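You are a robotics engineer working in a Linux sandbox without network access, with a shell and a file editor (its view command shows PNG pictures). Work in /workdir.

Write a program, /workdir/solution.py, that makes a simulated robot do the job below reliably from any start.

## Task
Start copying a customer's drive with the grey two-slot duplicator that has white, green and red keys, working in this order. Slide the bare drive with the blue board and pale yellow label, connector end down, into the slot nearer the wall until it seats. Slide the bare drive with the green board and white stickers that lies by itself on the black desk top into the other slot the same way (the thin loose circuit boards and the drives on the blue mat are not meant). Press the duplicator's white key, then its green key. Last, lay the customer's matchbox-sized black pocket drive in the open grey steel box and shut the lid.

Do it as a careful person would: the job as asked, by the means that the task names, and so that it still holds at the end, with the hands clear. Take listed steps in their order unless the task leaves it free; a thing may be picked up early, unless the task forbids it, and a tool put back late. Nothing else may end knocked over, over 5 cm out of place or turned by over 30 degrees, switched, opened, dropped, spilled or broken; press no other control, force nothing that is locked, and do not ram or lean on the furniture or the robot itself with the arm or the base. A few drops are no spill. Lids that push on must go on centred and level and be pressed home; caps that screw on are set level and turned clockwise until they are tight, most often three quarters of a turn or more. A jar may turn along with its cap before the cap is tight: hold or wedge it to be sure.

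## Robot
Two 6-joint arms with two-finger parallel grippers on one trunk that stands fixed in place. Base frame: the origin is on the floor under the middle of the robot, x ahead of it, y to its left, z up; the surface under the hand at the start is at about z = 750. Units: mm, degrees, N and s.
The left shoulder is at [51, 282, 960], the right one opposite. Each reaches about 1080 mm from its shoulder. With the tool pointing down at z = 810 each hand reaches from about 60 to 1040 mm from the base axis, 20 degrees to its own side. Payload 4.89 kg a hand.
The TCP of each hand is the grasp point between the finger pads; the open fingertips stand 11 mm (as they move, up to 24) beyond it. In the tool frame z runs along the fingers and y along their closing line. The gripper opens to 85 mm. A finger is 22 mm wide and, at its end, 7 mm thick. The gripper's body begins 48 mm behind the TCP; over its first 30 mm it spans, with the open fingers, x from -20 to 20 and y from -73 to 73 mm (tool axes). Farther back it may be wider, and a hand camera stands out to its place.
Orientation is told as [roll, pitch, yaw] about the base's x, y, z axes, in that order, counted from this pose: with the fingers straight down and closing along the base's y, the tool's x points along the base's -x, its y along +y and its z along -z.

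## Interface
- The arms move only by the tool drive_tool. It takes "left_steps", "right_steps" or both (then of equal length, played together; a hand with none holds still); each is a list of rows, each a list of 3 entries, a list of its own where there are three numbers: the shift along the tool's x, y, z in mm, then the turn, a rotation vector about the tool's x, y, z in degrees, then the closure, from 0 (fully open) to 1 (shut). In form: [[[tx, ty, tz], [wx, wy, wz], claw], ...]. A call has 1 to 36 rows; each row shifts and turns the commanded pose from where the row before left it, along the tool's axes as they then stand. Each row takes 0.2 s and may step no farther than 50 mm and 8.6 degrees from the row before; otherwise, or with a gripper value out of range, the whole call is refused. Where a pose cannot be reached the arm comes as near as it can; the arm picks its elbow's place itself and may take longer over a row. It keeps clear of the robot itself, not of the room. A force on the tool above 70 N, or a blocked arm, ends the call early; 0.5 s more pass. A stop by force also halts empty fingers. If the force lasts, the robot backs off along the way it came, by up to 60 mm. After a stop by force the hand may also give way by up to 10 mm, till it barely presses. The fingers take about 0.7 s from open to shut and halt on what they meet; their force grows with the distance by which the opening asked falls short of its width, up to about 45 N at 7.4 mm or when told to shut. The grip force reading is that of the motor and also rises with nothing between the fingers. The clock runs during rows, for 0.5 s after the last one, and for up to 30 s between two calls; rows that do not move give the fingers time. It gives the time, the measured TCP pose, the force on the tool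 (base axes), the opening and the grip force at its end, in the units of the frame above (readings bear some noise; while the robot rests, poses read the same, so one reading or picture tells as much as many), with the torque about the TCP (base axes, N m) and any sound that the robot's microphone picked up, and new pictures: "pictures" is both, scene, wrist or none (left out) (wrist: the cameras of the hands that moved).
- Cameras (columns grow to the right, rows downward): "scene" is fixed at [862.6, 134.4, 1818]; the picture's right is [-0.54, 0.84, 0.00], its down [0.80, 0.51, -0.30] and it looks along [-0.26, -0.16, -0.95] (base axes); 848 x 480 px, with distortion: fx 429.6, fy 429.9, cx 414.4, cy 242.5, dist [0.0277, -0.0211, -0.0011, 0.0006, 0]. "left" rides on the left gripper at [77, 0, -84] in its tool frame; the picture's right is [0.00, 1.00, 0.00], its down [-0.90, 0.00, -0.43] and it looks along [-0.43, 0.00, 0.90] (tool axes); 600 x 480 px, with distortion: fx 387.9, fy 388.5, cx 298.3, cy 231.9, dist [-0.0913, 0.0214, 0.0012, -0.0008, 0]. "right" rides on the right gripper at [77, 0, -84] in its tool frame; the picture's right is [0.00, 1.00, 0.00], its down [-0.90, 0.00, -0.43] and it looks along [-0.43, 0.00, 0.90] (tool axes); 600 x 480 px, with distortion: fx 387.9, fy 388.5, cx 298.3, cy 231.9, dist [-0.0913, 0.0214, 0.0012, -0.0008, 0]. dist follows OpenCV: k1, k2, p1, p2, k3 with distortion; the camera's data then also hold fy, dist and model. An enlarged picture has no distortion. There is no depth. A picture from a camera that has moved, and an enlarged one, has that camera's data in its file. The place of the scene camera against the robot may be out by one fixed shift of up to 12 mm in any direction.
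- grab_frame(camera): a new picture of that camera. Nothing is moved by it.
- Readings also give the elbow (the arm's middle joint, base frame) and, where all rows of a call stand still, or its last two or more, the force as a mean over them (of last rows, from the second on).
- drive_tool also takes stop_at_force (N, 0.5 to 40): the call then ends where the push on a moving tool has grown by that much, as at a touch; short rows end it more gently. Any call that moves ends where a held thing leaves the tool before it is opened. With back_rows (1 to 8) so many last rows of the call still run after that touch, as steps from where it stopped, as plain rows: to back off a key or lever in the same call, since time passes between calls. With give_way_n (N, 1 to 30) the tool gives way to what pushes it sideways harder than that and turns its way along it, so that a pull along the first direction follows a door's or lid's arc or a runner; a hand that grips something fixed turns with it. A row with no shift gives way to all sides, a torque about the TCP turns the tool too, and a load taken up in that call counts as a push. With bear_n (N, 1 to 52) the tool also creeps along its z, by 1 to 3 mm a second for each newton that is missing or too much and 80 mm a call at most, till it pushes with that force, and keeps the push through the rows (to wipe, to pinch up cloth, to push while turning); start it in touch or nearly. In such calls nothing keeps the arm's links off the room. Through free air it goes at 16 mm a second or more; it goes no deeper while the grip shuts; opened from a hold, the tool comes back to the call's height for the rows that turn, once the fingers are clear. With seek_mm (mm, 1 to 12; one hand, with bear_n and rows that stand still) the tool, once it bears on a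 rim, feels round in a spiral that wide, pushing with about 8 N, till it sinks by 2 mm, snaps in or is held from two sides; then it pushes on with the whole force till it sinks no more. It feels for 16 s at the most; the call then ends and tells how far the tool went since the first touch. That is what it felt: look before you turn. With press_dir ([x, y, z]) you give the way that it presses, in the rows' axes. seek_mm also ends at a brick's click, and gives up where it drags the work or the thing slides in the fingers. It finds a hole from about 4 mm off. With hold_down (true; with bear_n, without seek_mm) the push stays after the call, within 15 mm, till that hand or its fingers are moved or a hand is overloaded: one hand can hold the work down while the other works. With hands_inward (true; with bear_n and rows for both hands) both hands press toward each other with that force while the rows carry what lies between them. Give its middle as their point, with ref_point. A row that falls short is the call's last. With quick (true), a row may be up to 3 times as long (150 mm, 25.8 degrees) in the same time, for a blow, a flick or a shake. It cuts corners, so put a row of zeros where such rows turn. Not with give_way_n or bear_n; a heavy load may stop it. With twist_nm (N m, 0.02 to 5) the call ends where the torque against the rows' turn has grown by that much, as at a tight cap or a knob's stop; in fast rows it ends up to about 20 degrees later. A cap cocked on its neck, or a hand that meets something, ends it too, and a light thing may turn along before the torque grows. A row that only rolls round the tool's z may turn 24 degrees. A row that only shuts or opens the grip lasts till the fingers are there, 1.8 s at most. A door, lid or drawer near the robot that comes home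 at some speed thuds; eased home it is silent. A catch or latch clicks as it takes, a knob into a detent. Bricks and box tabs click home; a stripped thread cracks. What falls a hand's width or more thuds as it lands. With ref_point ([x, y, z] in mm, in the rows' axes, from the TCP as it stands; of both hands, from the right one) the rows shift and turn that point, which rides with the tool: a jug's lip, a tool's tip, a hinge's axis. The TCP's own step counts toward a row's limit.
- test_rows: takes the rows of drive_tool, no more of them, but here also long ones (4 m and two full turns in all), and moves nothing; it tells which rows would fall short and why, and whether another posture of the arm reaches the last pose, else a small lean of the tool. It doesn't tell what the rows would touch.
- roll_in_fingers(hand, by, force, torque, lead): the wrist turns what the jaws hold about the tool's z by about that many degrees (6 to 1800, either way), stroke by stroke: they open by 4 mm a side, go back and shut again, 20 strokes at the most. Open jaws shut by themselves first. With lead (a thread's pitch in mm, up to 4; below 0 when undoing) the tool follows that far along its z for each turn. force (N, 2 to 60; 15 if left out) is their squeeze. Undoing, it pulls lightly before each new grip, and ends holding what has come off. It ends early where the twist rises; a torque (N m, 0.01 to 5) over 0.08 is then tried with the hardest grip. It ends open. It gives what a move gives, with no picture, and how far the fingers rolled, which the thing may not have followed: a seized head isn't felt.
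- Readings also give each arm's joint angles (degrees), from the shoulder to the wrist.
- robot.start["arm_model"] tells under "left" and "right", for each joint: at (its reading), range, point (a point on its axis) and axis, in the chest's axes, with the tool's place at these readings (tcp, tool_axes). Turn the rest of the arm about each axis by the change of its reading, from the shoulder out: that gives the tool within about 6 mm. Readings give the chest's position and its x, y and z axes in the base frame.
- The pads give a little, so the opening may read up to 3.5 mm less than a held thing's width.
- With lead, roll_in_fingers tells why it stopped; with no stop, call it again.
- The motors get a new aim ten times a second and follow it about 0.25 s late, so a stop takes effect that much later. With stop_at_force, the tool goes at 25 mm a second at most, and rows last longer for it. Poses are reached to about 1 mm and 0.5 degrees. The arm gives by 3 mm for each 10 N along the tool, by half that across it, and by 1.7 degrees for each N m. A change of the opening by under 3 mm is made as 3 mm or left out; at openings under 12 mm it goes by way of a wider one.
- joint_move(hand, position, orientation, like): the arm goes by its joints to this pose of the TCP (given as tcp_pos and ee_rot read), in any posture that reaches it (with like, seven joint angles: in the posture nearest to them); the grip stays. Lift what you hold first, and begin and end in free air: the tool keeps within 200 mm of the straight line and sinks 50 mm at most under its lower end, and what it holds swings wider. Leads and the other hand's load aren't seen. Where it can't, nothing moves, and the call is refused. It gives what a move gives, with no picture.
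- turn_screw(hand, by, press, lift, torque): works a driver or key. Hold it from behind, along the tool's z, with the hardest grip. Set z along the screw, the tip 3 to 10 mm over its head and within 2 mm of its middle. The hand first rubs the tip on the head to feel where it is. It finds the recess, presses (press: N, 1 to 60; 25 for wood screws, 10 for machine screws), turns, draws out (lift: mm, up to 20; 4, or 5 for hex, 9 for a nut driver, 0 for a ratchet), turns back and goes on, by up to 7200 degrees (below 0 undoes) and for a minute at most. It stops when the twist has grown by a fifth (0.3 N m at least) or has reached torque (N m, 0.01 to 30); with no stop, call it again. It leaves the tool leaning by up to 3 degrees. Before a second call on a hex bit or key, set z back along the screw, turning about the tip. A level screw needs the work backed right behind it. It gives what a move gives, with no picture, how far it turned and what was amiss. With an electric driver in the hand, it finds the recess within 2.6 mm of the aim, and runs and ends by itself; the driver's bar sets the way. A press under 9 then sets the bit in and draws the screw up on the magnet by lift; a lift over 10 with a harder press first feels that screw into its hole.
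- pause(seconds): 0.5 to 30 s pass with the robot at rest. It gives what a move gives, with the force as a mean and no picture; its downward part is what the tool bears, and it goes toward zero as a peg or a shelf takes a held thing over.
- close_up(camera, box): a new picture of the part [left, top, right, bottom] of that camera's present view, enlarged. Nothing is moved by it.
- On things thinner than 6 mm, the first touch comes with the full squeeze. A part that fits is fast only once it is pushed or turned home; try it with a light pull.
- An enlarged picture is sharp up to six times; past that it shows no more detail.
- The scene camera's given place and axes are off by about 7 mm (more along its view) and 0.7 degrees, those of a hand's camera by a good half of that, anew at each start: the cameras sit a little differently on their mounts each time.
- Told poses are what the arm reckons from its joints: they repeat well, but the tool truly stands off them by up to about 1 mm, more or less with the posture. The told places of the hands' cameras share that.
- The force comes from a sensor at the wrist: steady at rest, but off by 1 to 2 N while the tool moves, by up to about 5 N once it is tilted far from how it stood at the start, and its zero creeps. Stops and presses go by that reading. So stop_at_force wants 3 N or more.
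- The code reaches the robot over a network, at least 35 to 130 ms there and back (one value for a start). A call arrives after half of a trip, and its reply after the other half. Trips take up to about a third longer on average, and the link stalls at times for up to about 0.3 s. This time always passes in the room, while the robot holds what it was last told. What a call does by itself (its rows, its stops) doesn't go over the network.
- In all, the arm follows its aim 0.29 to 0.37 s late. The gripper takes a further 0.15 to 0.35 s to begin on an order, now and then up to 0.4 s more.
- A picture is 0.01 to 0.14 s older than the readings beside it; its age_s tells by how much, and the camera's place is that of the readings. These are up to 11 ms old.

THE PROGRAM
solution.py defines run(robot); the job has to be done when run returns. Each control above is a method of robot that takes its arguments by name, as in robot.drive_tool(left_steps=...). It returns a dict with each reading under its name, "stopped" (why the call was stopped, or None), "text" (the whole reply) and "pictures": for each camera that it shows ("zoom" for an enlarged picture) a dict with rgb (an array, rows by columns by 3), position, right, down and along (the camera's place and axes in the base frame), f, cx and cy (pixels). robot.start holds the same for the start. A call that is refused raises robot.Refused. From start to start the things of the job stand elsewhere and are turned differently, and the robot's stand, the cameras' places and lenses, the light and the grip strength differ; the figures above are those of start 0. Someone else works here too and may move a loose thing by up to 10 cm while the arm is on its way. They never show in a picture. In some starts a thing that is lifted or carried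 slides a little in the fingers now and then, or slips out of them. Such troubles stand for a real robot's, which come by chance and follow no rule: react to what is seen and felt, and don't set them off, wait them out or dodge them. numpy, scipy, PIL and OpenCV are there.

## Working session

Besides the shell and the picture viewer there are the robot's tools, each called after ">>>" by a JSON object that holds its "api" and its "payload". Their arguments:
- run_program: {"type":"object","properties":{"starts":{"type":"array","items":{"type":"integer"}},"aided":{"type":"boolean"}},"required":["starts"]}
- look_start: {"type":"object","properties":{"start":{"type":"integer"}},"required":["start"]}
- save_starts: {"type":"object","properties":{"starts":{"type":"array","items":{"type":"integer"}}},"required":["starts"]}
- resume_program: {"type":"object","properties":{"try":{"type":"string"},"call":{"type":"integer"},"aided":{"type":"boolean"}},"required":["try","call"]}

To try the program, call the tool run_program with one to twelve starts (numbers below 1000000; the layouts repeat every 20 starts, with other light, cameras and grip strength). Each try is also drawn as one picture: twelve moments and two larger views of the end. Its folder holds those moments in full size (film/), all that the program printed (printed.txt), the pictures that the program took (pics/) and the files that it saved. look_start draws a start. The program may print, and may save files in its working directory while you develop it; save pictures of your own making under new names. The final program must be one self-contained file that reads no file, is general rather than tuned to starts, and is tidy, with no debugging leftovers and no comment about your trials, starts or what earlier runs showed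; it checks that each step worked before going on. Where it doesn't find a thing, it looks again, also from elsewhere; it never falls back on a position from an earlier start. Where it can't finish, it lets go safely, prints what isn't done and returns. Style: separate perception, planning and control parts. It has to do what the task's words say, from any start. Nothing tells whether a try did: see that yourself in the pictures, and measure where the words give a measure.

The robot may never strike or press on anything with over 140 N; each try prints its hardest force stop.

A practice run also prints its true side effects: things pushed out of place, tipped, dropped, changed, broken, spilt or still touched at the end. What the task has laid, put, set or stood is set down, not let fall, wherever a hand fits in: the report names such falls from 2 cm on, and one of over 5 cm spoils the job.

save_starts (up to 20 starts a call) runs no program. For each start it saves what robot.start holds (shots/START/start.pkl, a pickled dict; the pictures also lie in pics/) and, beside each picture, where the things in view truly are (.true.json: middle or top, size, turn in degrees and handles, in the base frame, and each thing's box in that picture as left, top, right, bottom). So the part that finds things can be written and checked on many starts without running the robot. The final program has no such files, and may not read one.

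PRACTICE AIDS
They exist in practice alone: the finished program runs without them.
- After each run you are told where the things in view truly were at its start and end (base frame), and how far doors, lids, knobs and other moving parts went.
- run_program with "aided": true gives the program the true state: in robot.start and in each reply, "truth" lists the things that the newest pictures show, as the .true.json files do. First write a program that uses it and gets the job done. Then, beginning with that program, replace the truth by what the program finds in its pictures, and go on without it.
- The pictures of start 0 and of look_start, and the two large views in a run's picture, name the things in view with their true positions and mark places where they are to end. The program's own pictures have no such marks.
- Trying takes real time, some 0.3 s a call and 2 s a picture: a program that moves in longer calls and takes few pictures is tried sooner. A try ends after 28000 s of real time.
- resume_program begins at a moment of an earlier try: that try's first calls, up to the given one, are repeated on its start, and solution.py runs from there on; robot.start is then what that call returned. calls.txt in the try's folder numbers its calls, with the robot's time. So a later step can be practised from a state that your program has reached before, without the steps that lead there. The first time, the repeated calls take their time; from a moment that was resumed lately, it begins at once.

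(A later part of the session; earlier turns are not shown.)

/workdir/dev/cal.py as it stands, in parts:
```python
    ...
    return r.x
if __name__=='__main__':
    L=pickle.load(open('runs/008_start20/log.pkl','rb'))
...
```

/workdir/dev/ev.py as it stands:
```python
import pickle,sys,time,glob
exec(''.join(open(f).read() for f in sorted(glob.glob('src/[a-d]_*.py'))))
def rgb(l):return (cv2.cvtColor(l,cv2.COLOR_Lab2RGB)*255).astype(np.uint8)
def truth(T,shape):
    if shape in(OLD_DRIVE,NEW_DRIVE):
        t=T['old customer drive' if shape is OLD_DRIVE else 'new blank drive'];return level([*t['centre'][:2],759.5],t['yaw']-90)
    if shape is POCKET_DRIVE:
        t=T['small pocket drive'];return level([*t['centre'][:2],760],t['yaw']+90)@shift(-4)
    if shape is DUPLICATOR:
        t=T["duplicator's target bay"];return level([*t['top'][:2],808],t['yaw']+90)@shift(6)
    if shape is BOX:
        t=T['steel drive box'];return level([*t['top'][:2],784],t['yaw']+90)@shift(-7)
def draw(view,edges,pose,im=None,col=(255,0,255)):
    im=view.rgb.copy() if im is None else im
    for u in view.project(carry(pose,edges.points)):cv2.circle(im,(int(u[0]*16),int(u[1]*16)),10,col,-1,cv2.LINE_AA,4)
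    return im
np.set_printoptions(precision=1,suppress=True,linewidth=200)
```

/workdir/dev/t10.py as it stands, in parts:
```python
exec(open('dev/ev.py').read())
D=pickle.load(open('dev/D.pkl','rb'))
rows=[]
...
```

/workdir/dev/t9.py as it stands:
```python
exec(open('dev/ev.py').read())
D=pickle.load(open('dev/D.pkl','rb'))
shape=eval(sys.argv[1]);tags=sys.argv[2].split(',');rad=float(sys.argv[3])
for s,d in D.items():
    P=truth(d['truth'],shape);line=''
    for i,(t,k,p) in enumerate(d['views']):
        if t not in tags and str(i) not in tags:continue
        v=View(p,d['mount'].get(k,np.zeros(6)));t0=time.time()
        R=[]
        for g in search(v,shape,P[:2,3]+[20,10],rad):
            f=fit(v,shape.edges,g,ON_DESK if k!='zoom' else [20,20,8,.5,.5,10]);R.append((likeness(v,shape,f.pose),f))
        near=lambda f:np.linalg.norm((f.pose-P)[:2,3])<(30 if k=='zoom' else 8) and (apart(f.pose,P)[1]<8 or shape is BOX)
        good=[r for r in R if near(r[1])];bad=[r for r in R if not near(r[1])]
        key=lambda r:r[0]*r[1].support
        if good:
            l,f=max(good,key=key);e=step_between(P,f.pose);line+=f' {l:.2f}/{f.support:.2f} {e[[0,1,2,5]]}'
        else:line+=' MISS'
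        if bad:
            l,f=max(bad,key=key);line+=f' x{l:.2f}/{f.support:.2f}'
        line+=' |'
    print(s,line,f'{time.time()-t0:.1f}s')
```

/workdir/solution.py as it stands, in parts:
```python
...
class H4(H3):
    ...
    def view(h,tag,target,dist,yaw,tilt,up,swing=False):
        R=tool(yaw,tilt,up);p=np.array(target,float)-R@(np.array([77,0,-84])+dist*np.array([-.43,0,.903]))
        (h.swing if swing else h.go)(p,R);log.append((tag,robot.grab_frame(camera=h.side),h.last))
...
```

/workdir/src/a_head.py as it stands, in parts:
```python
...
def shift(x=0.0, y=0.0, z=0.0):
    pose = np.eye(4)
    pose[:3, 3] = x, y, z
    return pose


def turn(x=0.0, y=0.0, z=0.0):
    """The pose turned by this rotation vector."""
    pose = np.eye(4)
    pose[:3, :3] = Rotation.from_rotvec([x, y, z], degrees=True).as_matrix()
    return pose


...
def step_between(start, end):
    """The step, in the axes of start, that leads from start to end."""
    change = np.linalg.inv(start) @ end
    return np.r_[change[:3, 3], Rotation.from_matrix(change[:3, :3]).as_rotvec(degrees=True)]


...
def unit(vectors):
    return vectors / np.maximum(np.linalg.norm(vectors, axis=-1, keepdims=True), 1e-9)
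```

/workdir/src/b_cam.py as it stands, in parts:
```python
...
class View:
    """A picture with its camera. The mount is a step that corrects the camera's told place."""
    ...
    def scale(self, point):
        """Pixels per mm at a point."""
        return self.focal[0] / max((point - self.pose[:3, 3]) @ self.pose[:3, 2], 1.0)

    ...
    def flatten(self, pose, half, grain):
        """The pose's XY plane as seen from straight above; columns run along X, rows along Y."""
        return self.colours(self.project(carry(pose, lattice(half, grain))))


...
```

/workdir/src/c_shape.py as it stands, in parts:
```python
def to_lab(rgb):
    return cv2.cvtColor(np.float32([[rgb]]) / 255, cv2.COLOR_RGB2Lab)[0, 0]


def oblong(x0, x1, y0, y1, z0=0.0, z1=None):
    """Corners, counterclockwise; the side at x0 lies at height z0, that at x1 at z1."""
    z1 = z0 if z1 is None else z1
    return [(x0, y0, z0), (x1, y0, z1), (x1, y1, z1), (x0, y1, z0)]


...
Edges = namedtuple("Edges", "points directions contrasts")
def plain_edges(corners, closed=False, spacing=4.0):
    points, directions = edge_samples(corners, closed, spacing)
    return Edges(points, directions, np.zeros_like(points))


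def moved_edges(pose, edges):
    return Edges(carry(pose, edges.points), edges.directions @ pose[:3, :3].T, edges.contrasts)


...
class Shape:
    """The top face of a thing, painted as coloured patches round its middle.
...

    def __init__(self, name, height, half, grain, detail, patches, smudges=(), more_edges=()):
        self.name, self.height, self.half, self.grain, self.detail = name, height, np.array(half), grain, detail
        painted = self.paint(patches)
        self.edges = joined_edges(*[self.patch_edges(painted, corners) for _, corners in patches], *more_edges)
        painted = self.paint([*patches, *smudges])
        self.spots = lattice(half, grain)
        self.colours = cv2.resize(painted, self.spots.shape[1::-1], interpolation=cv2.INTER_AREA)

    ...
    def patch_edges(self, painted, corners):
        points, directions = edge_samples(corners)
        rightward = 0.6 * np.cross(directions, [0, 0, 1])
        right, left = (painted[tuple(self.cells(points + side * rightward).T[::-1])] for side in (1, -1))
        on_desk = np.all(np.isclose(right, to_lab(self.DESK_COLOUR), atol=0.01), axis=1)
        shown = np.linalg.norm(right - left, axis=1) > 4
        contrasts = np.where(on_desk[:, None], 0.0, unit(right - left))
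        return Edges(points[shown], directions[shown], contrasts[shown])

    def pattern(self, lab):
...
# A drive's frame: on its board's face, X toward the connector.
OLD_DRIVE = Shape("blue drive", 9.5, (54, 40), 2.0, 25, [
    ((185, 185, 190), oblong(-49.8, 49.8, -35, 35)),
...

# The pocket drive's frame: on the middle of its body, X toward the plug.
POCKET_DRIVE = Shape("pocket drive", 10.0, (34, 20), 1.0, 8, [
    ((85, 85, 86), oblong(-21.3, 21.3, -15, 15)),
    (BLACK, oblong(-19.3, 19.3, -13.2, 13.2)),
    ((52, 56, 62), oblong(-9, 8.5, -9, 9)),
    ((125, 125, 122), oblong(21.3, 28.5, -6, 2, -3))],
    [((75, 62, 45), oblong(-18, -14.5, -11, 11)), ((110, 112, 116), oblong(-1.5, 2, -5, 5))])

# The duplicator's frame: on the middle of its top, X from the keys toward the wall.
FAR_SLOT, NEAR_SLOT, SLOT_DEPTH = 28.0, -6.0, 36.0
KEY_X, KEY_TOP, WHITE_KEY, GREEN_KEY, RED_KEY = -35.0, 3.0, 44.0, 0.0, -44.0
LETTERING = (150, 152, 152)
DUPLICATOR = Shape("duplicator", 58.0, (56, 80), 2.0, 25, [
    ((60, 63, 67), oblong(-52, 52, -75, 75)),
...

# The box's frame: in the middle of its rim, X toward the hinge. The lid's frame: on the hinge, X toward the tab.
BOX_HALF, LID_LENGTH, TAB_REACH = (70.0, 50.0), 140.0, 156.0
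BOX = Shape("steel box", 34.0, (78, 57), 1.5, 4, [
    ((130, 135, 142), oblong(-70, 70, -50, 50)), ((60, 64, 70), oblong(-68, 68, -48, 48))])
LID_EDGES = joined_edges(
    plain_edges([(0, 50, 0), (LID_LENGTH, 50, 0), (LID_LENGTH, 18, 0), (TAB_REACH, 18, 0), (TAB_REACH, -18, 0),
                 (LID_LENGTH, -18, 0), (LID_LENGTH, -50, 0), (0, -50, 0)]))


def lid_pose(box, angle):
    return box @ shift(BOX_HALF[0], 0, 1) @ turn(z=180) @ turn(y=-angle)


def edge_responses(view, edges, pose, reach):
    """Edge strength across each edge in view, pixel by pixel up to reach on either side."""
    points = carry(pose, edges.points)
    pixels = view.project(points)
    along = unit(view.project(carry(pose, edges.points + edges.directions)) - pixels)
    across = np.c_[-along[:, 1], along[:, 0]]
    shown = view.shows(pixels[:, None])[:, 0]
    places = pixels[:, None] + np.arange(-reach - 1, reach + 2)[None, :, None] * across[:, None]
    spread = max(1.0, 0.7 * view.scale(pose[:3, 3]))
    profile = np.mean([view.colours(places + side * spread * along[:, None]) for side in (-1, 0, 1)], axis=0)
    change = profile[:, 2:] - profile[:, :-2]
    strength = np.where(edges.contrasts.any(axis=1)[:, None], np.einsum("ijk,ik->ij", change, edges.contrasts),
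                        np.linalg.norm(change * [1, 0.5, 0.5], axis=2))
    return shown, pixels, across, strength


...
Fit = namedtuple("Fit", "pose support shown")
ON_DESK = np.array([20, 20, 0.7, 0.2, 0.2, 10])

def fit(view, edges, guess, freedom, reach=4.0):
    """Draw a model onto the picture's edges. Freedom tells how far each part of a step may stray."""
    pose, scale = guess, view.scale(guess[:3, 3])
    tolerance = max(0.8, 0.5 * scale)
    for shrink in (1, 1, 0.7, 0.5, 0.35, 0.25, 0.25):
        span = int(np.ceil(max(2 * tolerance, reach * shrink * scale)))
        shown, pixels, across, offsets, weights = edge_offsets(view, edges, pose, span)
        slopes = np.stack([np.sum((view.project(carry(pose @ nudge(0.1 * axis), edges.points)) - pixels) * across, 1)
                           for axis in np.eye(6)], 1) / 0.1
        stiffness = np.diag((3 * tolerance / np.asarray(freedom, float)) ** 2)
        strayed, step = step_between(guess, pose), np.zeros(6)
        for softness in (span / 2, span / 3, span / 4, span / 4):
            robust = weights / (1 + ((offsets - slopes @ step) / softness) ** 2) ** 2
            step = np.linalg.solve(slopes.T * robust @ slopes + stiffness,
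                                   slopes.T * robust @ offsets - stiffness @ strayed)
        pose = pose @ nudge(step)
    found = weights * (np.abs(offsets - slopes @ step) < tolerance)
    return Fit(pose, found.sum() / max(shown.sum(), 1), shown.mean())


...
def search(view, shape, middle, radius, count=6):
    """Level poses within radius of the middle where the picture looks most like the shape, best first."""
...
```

View /workdir/pics/a.png

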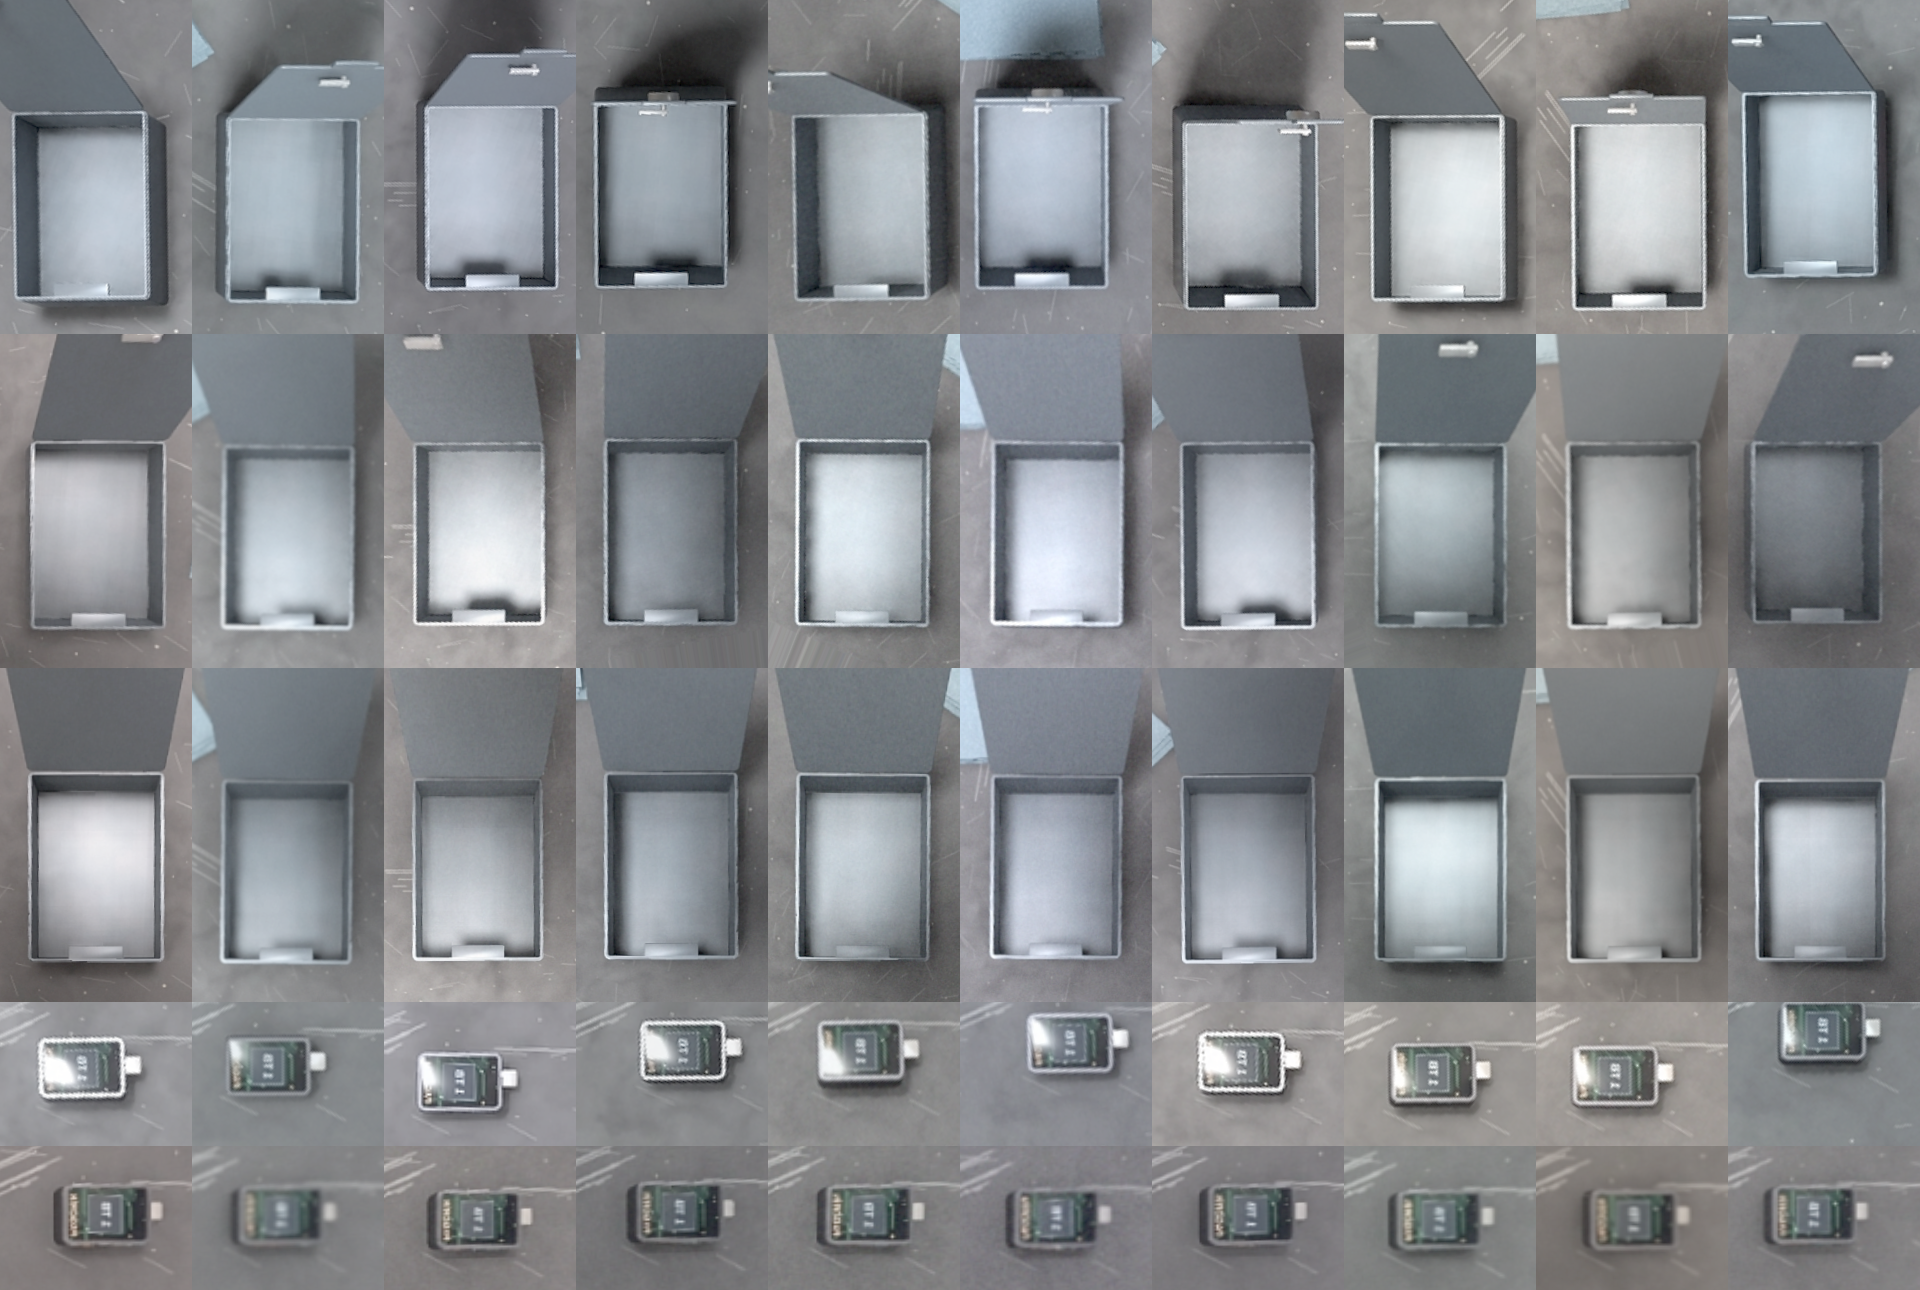

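```bash
cd /workdir; python - <<'E'
import json
for i in range(20):
    T=json.load(open(f'shots/{i}/pics/000_scene.true.json'))
    T=T if isinstance(T,list) else T.get('things',T)
    d={t['name']:t for t in T}
    import numpy as np
    l=d['steel box lid'];b=d['steel drive box']
    print(i,b['size'],b['top'][2],l['pivot'][2],np.linalg.norm(np.subtract(l['handles'][0],l['pivot'])).round(), np.linalg.norm(np.subtract(b['top'],l['pivot'])[:2]).round(),d['small pocket drive']['size'],end=' | ')
E
cat > dev/t11.py <<'E'
exec(open('dev/ev.py').read())
D=pickle.load(open('dev/D.pkl','rb'))
def grid(im,half,res,st=10):
    im=im.copy()
    for u in range(-int(half[0]//st)*st,int(half[0]),st):
        c=int((u+half[0])/res);im[::6,c]=255,255,0;cv2.putText(im,str(u),(c+2,12),0,.4,(255,255,0))
    for v in range(-int(half[1]//st)*st,int(half[1]),st):
        c=int((v+half[1])/res);im[c,::6]=255,255,0;cv2.putText(im,str(v),(2,c-2),0,.4,(255,255,0))
    return im
if __name__=='__main__':
  A=[];B=[]
  for s,d in D.items():
    v=View(d['views'][11][2],d['mount']['right']);g=search(v,POCKET_DRIVE,truth(d['truth'],POCKET_DRIVE)[:2,3],20)[0]
    f=fit(v,POCKET_DRIVE.edges,g,[20,20,5,.2,.2,10]);A.append(v.flatten(f.pose,(36,24),.08))
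    v=View(d['views'][9][2],d['mount']['right']);f=fit(v,BOX.edges,truth(d['truth'],BOX),[20,20,10,.5,.5,10]);f=fit(v,BOX.edges,f.pose,[20,20,10,.5,.5,10],2)
    print(s,f.support,step_between(truth(d['truth'],BOX),f.pose))
    if f.support>.7:B.append(v.flatten(f.pose,(90,60),.2))
  A=np.mean(A,0);g=lambda im:(255*(im/255.)**.6).astype(np.uint8)
  cv2.imwrite('pics/a.png',np.hstack([grid(g(rgb(A)),(36,24),.08,5),grid(rgb(np.mean(B,0)),(90,60),.2)])[...,::-1])
  for x,y in((0,14),(20.3,0),(-20.3,0),(15,-11),(14,0),(0,-11),(-12,0),(-16.5,0),(5,5),(0,0),(25,-2),(30,15),(-23,0),(0,17)):print((x,y),rgb(A)[int((y+24)/.08),int((x+36)/.08)],end=' ')
E
python dev/t11.py
```

```text
40 0.9891304347826086 [ 0.2  0.2  4.5 -0.  -0.1  0. ]
41 0.5531216293126741 [-1.3 -0.6 -7.4 -0.  -0.1  0.6]
42 0.9271551002322501 [ 1.  -1.8 -8.4 -0.   0.  -0.1]
43 0.9293478260869565 [ 2.3 -0.7 -0.9 -0.1 -0.  -0.1]
44 0.9787909636894863 [ 1.2 -0.8 -0.  -0.   0.   0.3]
45 0.906292436995368 [ 2.3 -0.1 -6.3 -0.   0.   0.4]
46 0.9167610432790674 [-1.   0.3  1.5 -0.  -0.1 -0.5]
47 0.9290867879770803 [ 0.5  0.3 -6.3 -0.   0.   0. ]
48 0.85760952424312 [-0.2  1.1 -0.1 -0.   0.  -0.3]
49 0.9493149694973144 [ 0.9 -2.7 -9.6 -0.  -0.1 -0.2]
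(0, 14) [71 69 70] (20.3, 0) [51 49 50] (-20.3, 0) [71 70 72] (15, -11) [ 9 11 12] (14, 0) [ 8  9 12] (0, -11) [34 37 33] (-12, 0) [24 34 30] (-16.5, 0) [73 61 49] (5, 5) [34 37 41] (0, 0) [118 124 129] (25, -2) [98 93 88] (30, 15) [41 39 39] (-23, 0) [26 26 27] (0, 17) [41 39 40] Traceback (most recent call last):
  File "<stdin>", line 8, in <module>
KeyError: 'top'
```

View /workdir/pics/a.png

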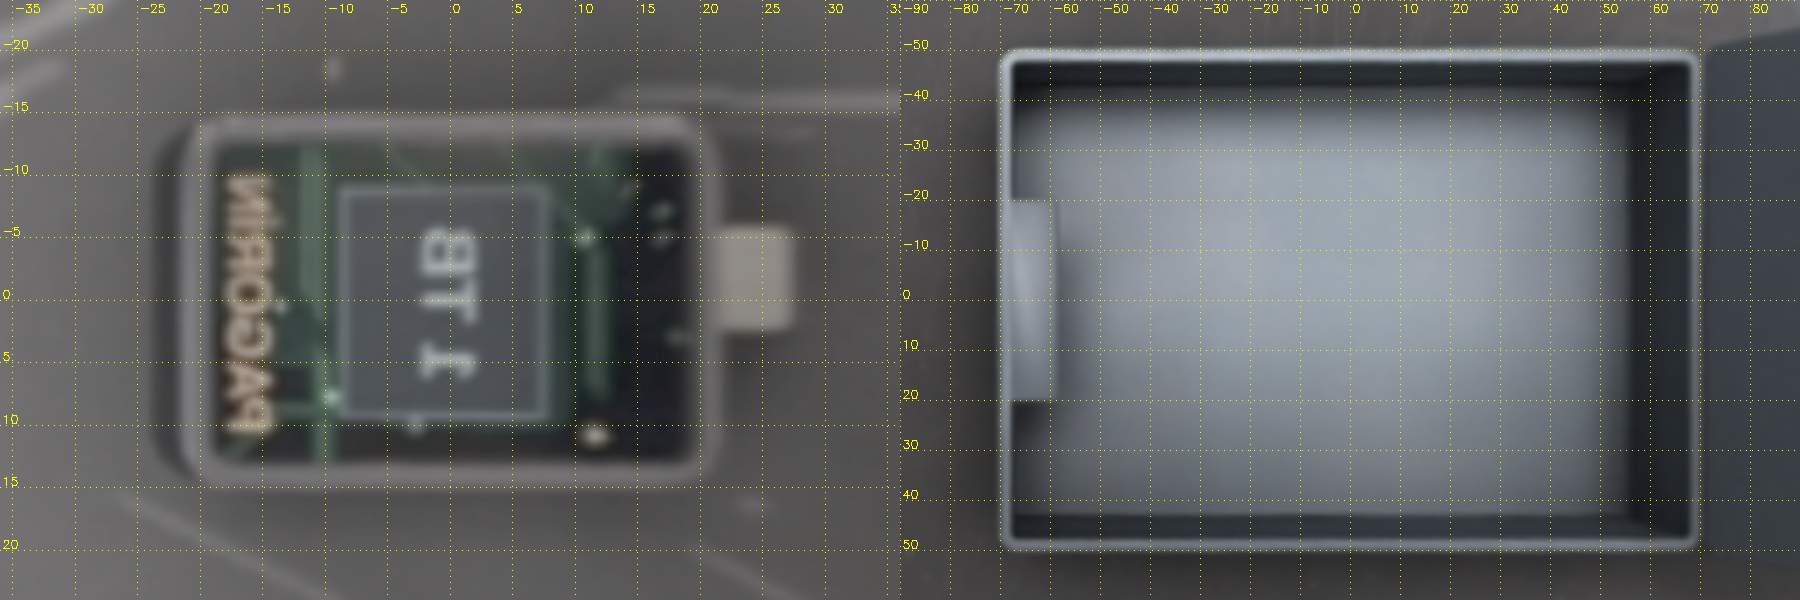

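```bash
cd /workdir; cat src/a_head.py src/b_cam.py > solution.py; cat >> solution.py <<'E'
import pickle,time
DOWN=turn(y=180)
def tool(yaw,tilt,up): return turn(z=yaw)@turn(y=-tilt)@DOWN@turn(z=180*up)
def meas(r,s):
    P=shift(*r[s+'_tcp_pos']);P[:3,:3]=Rotation.from_euler('xyz',r[s+'_ee_rot'],degrees=True).as_matrix();return P@DOWN
def run(robot):
    P=meas(robot.start,'left')
    def rows(*Ps): return [[list(map(float,s[:3])),list(map(float,s[3:])),0.] for s in (step_between(a,b) for a,b in zip(Ps,Ps[1:]))]
    for Q in ([P@shift(z=100)],[P@turn(z=120),P@turn(z=179)],[P@turn(z=-120),P@turn(z=-179)],[shift(1400,0,900)@tool(0,0,0)],[shift(100,0,900)@tool(0,0,0)],[shift(700,0,700)@tool(0,0,0)]):
        t=time.time();r=robot.test_rows(left_steps=rows(P,*Q));print({k:v for k,v in r.items() if k!='truth'},round(time.time()-t,2))
E
```

```text
(no output)
```

>>> {"api": "run_program", "payload": {"starts": [0], "aided": true}}

```text
start 0: the program ran to its end; ended at 1 s after 6 calls; force stops 0; side effects: none; picture: runs/010_start0/film.png
truly, at the start (base frame, mm): old customer drive middle [850.0, 50.0, 755.0], turned 90.0 degrees; duplicator's source bay top [1048.0, 50.0, 772.0], turned -90.0 degrees; new blank drive middle [690.0, 90.0, 755.0], turned 90.0 degrees; duplicator's target bay top [1014.0, 50.0, 772.0], turned -90.0 degrees; duplicator power key middle [985.0, 94.0, 809.0], slid to -0.0 (shut 0.0, open 2.0); duplicator clone key middle [985.0, 50.0, 809.0], slid to -0.0 (shut 0.0, open 2.0); small pocket drive middle [854.0, -140.0, 755.0], turned -90.0 degrees; steel drive box top [420.0, -107.0, 753.0], turned 176.0 degrees; steel box lid middle [414.0, -195.0, 854.0], turned to 110.0 degrees (shut 0.0, open 110.0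); box lock screw middle [408.0, -208.0, 898.0], turned to -0.0 degrees (shut 0.0, open 90.0); folded blue wiping cloth middle [590.0, -135.0, 753.0], its own corners [[503.0, -71.0, 751.0], [503.0, -78.0, 753.0], [507.0, -76.0, 754.0], [511.0, -73.0, 756.0]], 27% lying open; steel drive box middle [420.0, -100.0, 767.0], turned 176.0 degrees; kitchen scale tare button middle [533.0, -399.0, 769.0], slid to -0.0 (shut 0.0, open 2.0); kitchen scale middle [625.0, -355.0, 759.0], turned -97.0 degrees; monitor power button middle [807.0, 411.0, 971.0], slid to -0.0 (shut 0.0, open 1.0); white screw pot middle [750.0, -235.0, 770.0], turned -90.0 degrees
truly, at the end (base frame, mm): old customer drive middle [850.0, 50.0, 755.0], turned 90.0 degrees; duplicator's source bay top [1048.0, 50.0, 772.0], turned -90.0 degrees; new blank drive middle [690.0, 90.0, 755.0], turned 90.0 degrees; duplicator's target bay top [1014.0, 50.0, 772.0], turned -90.0 degrees; duplicator power key middle [985.0, 94.0, 809.0], slid to -0.0 (shut 0.0, open 2.0); duplicator clone key middle [985.0, 50.0, 809.0], slid to -0.0 (shut 0.0, open 2.0); small pocket drive middle [854.0, -140.0, 755.0], turned -90.0 degrees; steel drive box top [420.0, -107.0, 753.0], turned 176.0 degrees; steel box lid middle [414.0, -195.0, 854.0], turned to 110.0 degrees (shut 0.0, open 110.0); box lock screw middle [408.0, -208.0, 898.0], turned to -0.0 degrees (shut 0.0, open 90.0); folded blue wiping cloth middle [590.0, -135.0, 753.0], its own corners [[503.0, -71.0, 751.0], [503.0, -78.0, 753.0], [507.0, -76.0, 754.0], [511.0, -73.0, 756.0]], 27% lying open; steel drive box middle [420.0, -100.0, 767.0], turned 176.0 degrees; kitchen scale tare button middle [533.0, -399.0, 769.0], slid to -0.0 (shut 0.0,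 open 2.0); kitchen scale middle [625.0, -355.0, 759.0], turned -97.0 degrees; monitor power button middle [807.0, 411.0, 971.0], slid to -0.0 (shut 0.0, open 1.0); white screw pot middle [750.0, -235.0, 770.0], turned -90.0 degrees
truly, parts that move: duplicator power key slides from 0 (shut) to 2 (open) mm: -0 at the start, -0 to -0 on the way, -0 at the end; duplicator clone key slides from 0 (shut) to 2 (open) mm: -0 at the start, -0 to -0 on the way, -0 at the end; steel box lid turns from 0 (shut) to 110 (open) degrees: 110 at the start, 110 to 110 on the way, 110 at the end; box lock screw turns from 0 (shut) to 90 (open) degrees: -0 at the start, -0 to -0 on the way, -0 at the end; kitchen scale tare button slides from 0 (shut) to 2 (open) mm: -0 at the start, -0 to -0 on the way, -0 at the end; monitor power button slides from 0 (shut) to 1 (open) mm: -0 at the start, -0 to -0 on the way, -0 at the end
{'stopped': None, 'text': 'every row is in reach', 'every row is in reach': '', 'pictures': {}} 0.13
{'stopped': None, 'text': 'every row is in reach', 'every row is in reach': '', 'pictures': {}} 0.1
{'stopped': None, 'text': 'left hand would fall short: row 2 (row 2: joint 6 at its end (1 is at the shoulder); short by 1.0 mm and 7.0 degrees; another posture of the arm reaches the last pose)', 'left hand would fall short': 'row 2 (row 2: joint 6 at its end (1 is at the shoulder); short by 1.0 mm and 7.0 degrees; another posture of the arm reaches the last pose)', 'pictures': {}} 0.09
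{'stopped': None, 'text': 'left hand would fall short: row 1 (row 1: joint 3 at its end (1 is at the shoulder); short by 564.0 mm and 0.0 degrees; no clear posture reaches the last pose from here)', 'left hand would fall short': 'row 1 (row 1: joint 3 at its end (1 is at the shoulder); short by 564.0 mm and 0.0 degrees; no clear posture reaches the last pose from here)', 'pictures': {}} 0.13
{'stopped': None, 'text': 'every row is in reach', 'every row is in reach': '', 'pictures': {}} 0.09
{'stopped': None, 'text': 'every row is in reach', 'every row is in reach': '', 'pictures': {}} 0.09
```

```bash
cd /workdir; python - <<'E'
s=open('src/c_shape.py').read()
old=s[s.index('# The pocket drive\'s frame'):s.index('# The duplicator\'s frame')]
s=s.replace(old,'''# The pocket drive's frame: on the middle of its body, X toward the plug.
POCKET_DRIVE = Shape("pocket drive", 10.0, (32, 19), 1.0, 8, 0.5, [
    ((115, 114, 115), oblong(-21.4, 21.4, -15, 15)),
    ((25, 28, 28), oblong(-19.2, 19.2, -12.9, 12.9)),
    ((68, 72, 78), oblong(-9, 8.2, -9.2, 9.8)),
    ((160, 155, 148), oblong(21.4, 27.6, -6, 2.6, -2))],
    [((115, 98, 80), oblong(-18, -14.2, -10, 11)), ((140, 144, 148), oblong(-2.2, 2, -6, 6.5)),
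     ((50, 70, 58), oblong(-12, -9.5, -12.5, 12.5)), ((42, 60, 50), oblong(10.5, 12.5, -12.5, 8))])

''')
old=s[s.index('# The box\'s frame'):s.index('def edge_responses')]
s=s.replace(old,'''# The box's frame: in the middle of its rim, X toward the hinge. The lid's frame: on the hinge, X toward the tab.
LID_LENGTH, TAB_REACH, LID_OPEN = 140.0, 156.0, 110.0
LID_EDGES = plain_edges([(0, 50, 0), (LID_LENGTH, 50, 0), (LID_LENGTH, 18, 0), (TAB_REACH, 18, 0),
                         (TAB_REACH, -18, 0), (LID_LENGTH, -18, 0), (LID_LENGTH, -50, 0), (0, -50, 0)])


def lid_pose(angle):
    """The lid's frame in the box's."""
    return shift(LID_LENGTH / 2, 0, 1) @ turn(z=180) @ turn(y=-angle)


BOX = Shape("steel box", 34.0, (76, 56), 1.5, 4, 0.45, [
    ((140, 145, 152), oblong(-70, 70, -50, 50)), ((60, 64, 70), oblong(-67.8, 67.8, -47.8, 47.8)),
    ((140, 145, 152), oblong(-68, -59, -20, 20, -2))], more_edges=[moved_edges(lid_pose(LID_OPEN), LID_EDGES)])


''')
s=s.replace('''(54, 40), 2.0, 25, [''','''(54, 40), 2.0, 25, 0.7, [''').replace('(56, 80), 2.0, 25, [','(56, 80), 2.0, 25, 0.7, [')
s=s.replace('''    def __init__(self, name, height, half, grain, detail, patches, smudges=(), more_edges=()):
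        self.name, self.height, self.half, self.grain, self.detail = name, height, np.array(half), grain, detail
''','''    def __init__(self, name, height, half, grain, detail, least_likeness, patches, smudges=(), more_edges=()):
        self.name, self.height, self.half = name, height, np.array(half)
        self.grain, self.detail, self.least_likeness = grain, detail, least_likeness
''')
s=s.replace('''        on_desk = np.all(np.isclose(right, to_lab(self.DESK_COLOUR), atol=0.01), axis=1)
        shown = np.linalg.norm(right - left, axis=1) > 4
        contrasts = np.where(on_desk[:, None], 0.0, unit(right - left))
        return Edges(points[shown], directions[shown], contrasts[shown])
''','''        change = np.linalg.norm(right - left, axis=1)
        contrasts = unit(right - left) * (change > 10)[:, None]
        return Edges(points[change > 4], directions[change > 4], contrasts[change > 4])
''')
s=s.replace('''    pose, scale = guess, view.scale(guess[:3, 3])
    tolerance = max(0.8, 0.5 * scale)
    for shrink in (1, 1, 0.7, 0.5, 0.35, 0.25, 0.25):''','''    pose, scale = guess, view.scale(guess[:3, 3])
    tolerance = max(0.8, 0.5 * scale)
    for shrink in (1, 1, 1, 0.7, 0.7, 0.5, 0.35, 0.25, 0.25):''')
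s=s.replace('ON_DESK = np.array([20, 20, 0.7, 0.2, 0.2, 10])','ON_DESK = np.array([20, 20, 2, 0.3, 0.3, 10])')
open('src/c_shape.py','w').write(s)
E
sed -i "s/ON_DESK if k!='zoom' else/ON_DESK if k=='left' else/; s/ and (apart(f.pose,P)\[1\]<8 or shape is BOX)/ and apart(f.pose,P)[1]<8/" dev/t9.py
python dev/t9.py POCKET_DRIVE 2,pdfar,pd 200; python dev/t9.py BOX 0,boxfar,box,box2 220
```

```text
40  0.48/0.86 [-7.1 -3.2 -0.1 -0.7] x0.28/0.31 | 0.74/0.81 [ 2.7 -1.4  4.8 -0.1] x0.38/0.54 | 0.78/0.87 [ 1.1 -0.2  7.5 -0.5] x0.35/0.49 | 2.8s
41  0.61/0.80 [-10.   -3.7  -0.6  -0. ] x0.31/0.35 | 0.71/0.73 [-3.3 -1.5  0.5  0. ] x0.38/0.51 | 0.77/0.90 [-2.  -2.1 -0.8 -0.1] x0.34/0.72 | 2.8s
42  0.54/0.80 [-10.    3.8  -0.9  -0.1] x0.31/0.45 | 0.70/0.82 [-0.   0.4 -1.1 -0.1] x0.36/0.62 | 0.76/0.89 [ 1.5  0.2 -3.5 -0. ] x0.35/0.48 | 2.9s
43  0.46/0.85 [  5.5 -11.9  -0.6  -0.2] x0.28/0.40 | 0.70/0.79 [ 2.4 -2.9  2.8 -0. ] x0.37/0.59 | 0.75/0.82 [ 2.  -2.   2.6 -0.3] x0.35/0.50 | 3.2s
44  0.53/0.86 [ -1.4 -12.2  -0.4  -1.2] x0.29/0.73 | 0.72/0.84 [ 1.2 -1.5  2.4 -0.2] x0.35/0.60 | 0.77/0.87 [ 0.6 -1.   3.3  0. ] x0.34/0.53 | 3.0s
45  0.57/0.89 [  7.1 -15.6  -0.3  -0.6] x0.31/0.77 | 0.70/0.73 [ 0.1 -0.1  0.8 -0.1] x0.39/0.60 | 0.76/0.90 [ 1.5 -0.2 -0.6 -0.2] x0.37/0.71 | 2.9s
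46  0.46/0.86 [-3.1 -6.1  0.1  0.4] x0.29/0.33 | 0.73/0.80 [-0.  -1.5  3.2 -0.4] x0.31/0.63 | 0.77/0.83 [-0.5 -1.   4.3 -0. ] x0.37/0.62 | 2.8s
47  0.61/0.90 [-2.9 -1.2 -1.  -0.5] x0.29/0.70 | 0.70/0.80 [-0.2  0.5  0.1 -0.3] x0.34/0.59 | 0.76/0.91 [ 0.8 -0.8 -1.3 -0.2] x0.35/0.50 | 2.7s
48  0.58/0.83 [-8.   0.7 -0.3  0.1] x0.29/0.74 | 0.74/0.76 [ 0.2  0.8  1.2 -0.4] x0.41/0.60 | 0.77/0.92 [-0.5  0.6  3.8 -0.1] x0.32/0.54 | 2.8s
49  0.61/0.83 [ -0.1 -22.3  -0.5  -0.6] x0.33/0.66 | 0.73/0.85 [-3.6 -2.2 -2.  -0.1] x0.36/0.60 | 0.76/0.92 [-2.  -2.6 -4.1  0.2] x0.34/0.55 | 2.9s
40  0.57/0.92 [ -4.2 -11.2   2.5  -0.7] x0.47/0.28 | 0.72/0.92 [-0.4  0.9  4.3  0. ] x0.60/0.71 | 0.70/0.86 [ 0.1  0.9  4.5 -0. ] x0.59/0.69 | 0.69/0.92 [0.1 0.2 5.1 0. ] x0.60/0.87 | 2.9s
41  0.64/0.74 [-9.1  6.7 -8.7  0.3] x0.59/0.67 | 0.67/0.60 [-2.  -0.6 -6.1  0.4] x0.58/0.42 | 0.66/0.72 [-1.9 -1.1 -5.3  0.5] x0.59/0.52 | 0.71/0.73 [-1.5 -1.1 -5.7  0.7] x0.63/0.68 | 2.8s
42  0.56/0.65 [ 0.5  9.9 -4.  -0.3] x0.50/0.29 | 0.66/0.93 [ 0.2 -2.4 -7.3 -0.2] x0.57/0.72 | 0.68/0.84 [ 0.6 -2.6 -7.5 -0.2] x0.57/0.68 | 0.69/0.86 [ 0.8 -1.8 -7.3 -0.1] x0.61/0.83 | 2.7s
43  0.64/0.95 [ 2.5 -8.4 -3.2 -0.3] x0.62/0.75 | 0.70/0.94 [ 2.  -0.8 -0.7 -0.1] x0.57/0.88 | 0.64/0.89 [ 1.8 -1.3  0.4 -0.1] x0.57/0.81 | 0.65/0.92 [ 2.1 -0.7  0.2 -0.2] x0.58/0.83 | 2.5s
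44  0.61/0.91 [-5.6 -4.1 -1.2 -0.8] x0.57/0.75 | 0.70/0.96 [ 1.1 -1.   0.9  0.4] x0.59/0.88 | 0.71/0.92 [ 1.2 -0.7  1.2  0.3] x0.61/0.82 | 0.69/0.87 [ 0.8 -0.8  1.1  0.4] x0.60/0.84 | 2.6s
45  0.58/0.74 [  1.5 -10.7  -3.5  -0. ] x0.55/0.62 | 0.55/0.78 [ 1.7 -0.1 -5.2  0.5] x0.51/0.55 | 0.63/0.90 [ 2.   0.  -5.1  0.4] x0.57/0.83 | 0.63/0.90 [ 2.1 -0.  -5.1  0.4] x0.58/0.84 | 2.7s
46  0.65/0.72 [-10.3   1.7   3.5  -0.3] x0.59/0.59 | 0.70/0.95 [-1.  -0.2  1.9 -0.5] x0.61/0.77 | 0.68/0.84 [-0.9 -0.4  1.8 -0.5] x0.59/0.74 | 0.69/0.87 [-0.9  0.3  2.3 -0.5] x0.62/0.86 | 2.7s
47  0.63/0.70 [-5.8 -3.4 -3.1 -0.4] x0.50/0.56 | 0.69/0.96 [-0.8  1.4 -4.9  0.1] x0.58/0.77 | 0.66/0.92 [-0.1  1.4 -4.6  0.1] x0.57/0.72 | 0.64/0.92 [ 0.3  0.4 -4.5  0. ] x0.58/0.83 | 2.7s
48  0.61/0.92 [-12.5   5.1   0.6  -0.4] x0.56/0.77 | 0.74/0.83 [-0.6  1.1  0.2 -0.4] x0.60/0.80 | 0.66/0.90 [-0.3  1.   0.9 -0.4] x0.57/0.82 | 0.71/0.92 [-0.3  1.1  1.  -0.4] x0.61/0.84 | 2.8s
49  0.60/0.86 [ 11.4 -13.4  -7.9  -0.8] x0.53/0.71 | 0.67/0.89 [ 0.4 -1.9 -9.7 -0. ] x0.51/0.71 | 0.69/0.94 [ 0.8 -2.5 -9.   0. ] x0.61/0.76 | 0.68/0.95 [ 0.6 -2.6 -8.5 -0.1] x0.61/0.84 | 2.9s
```

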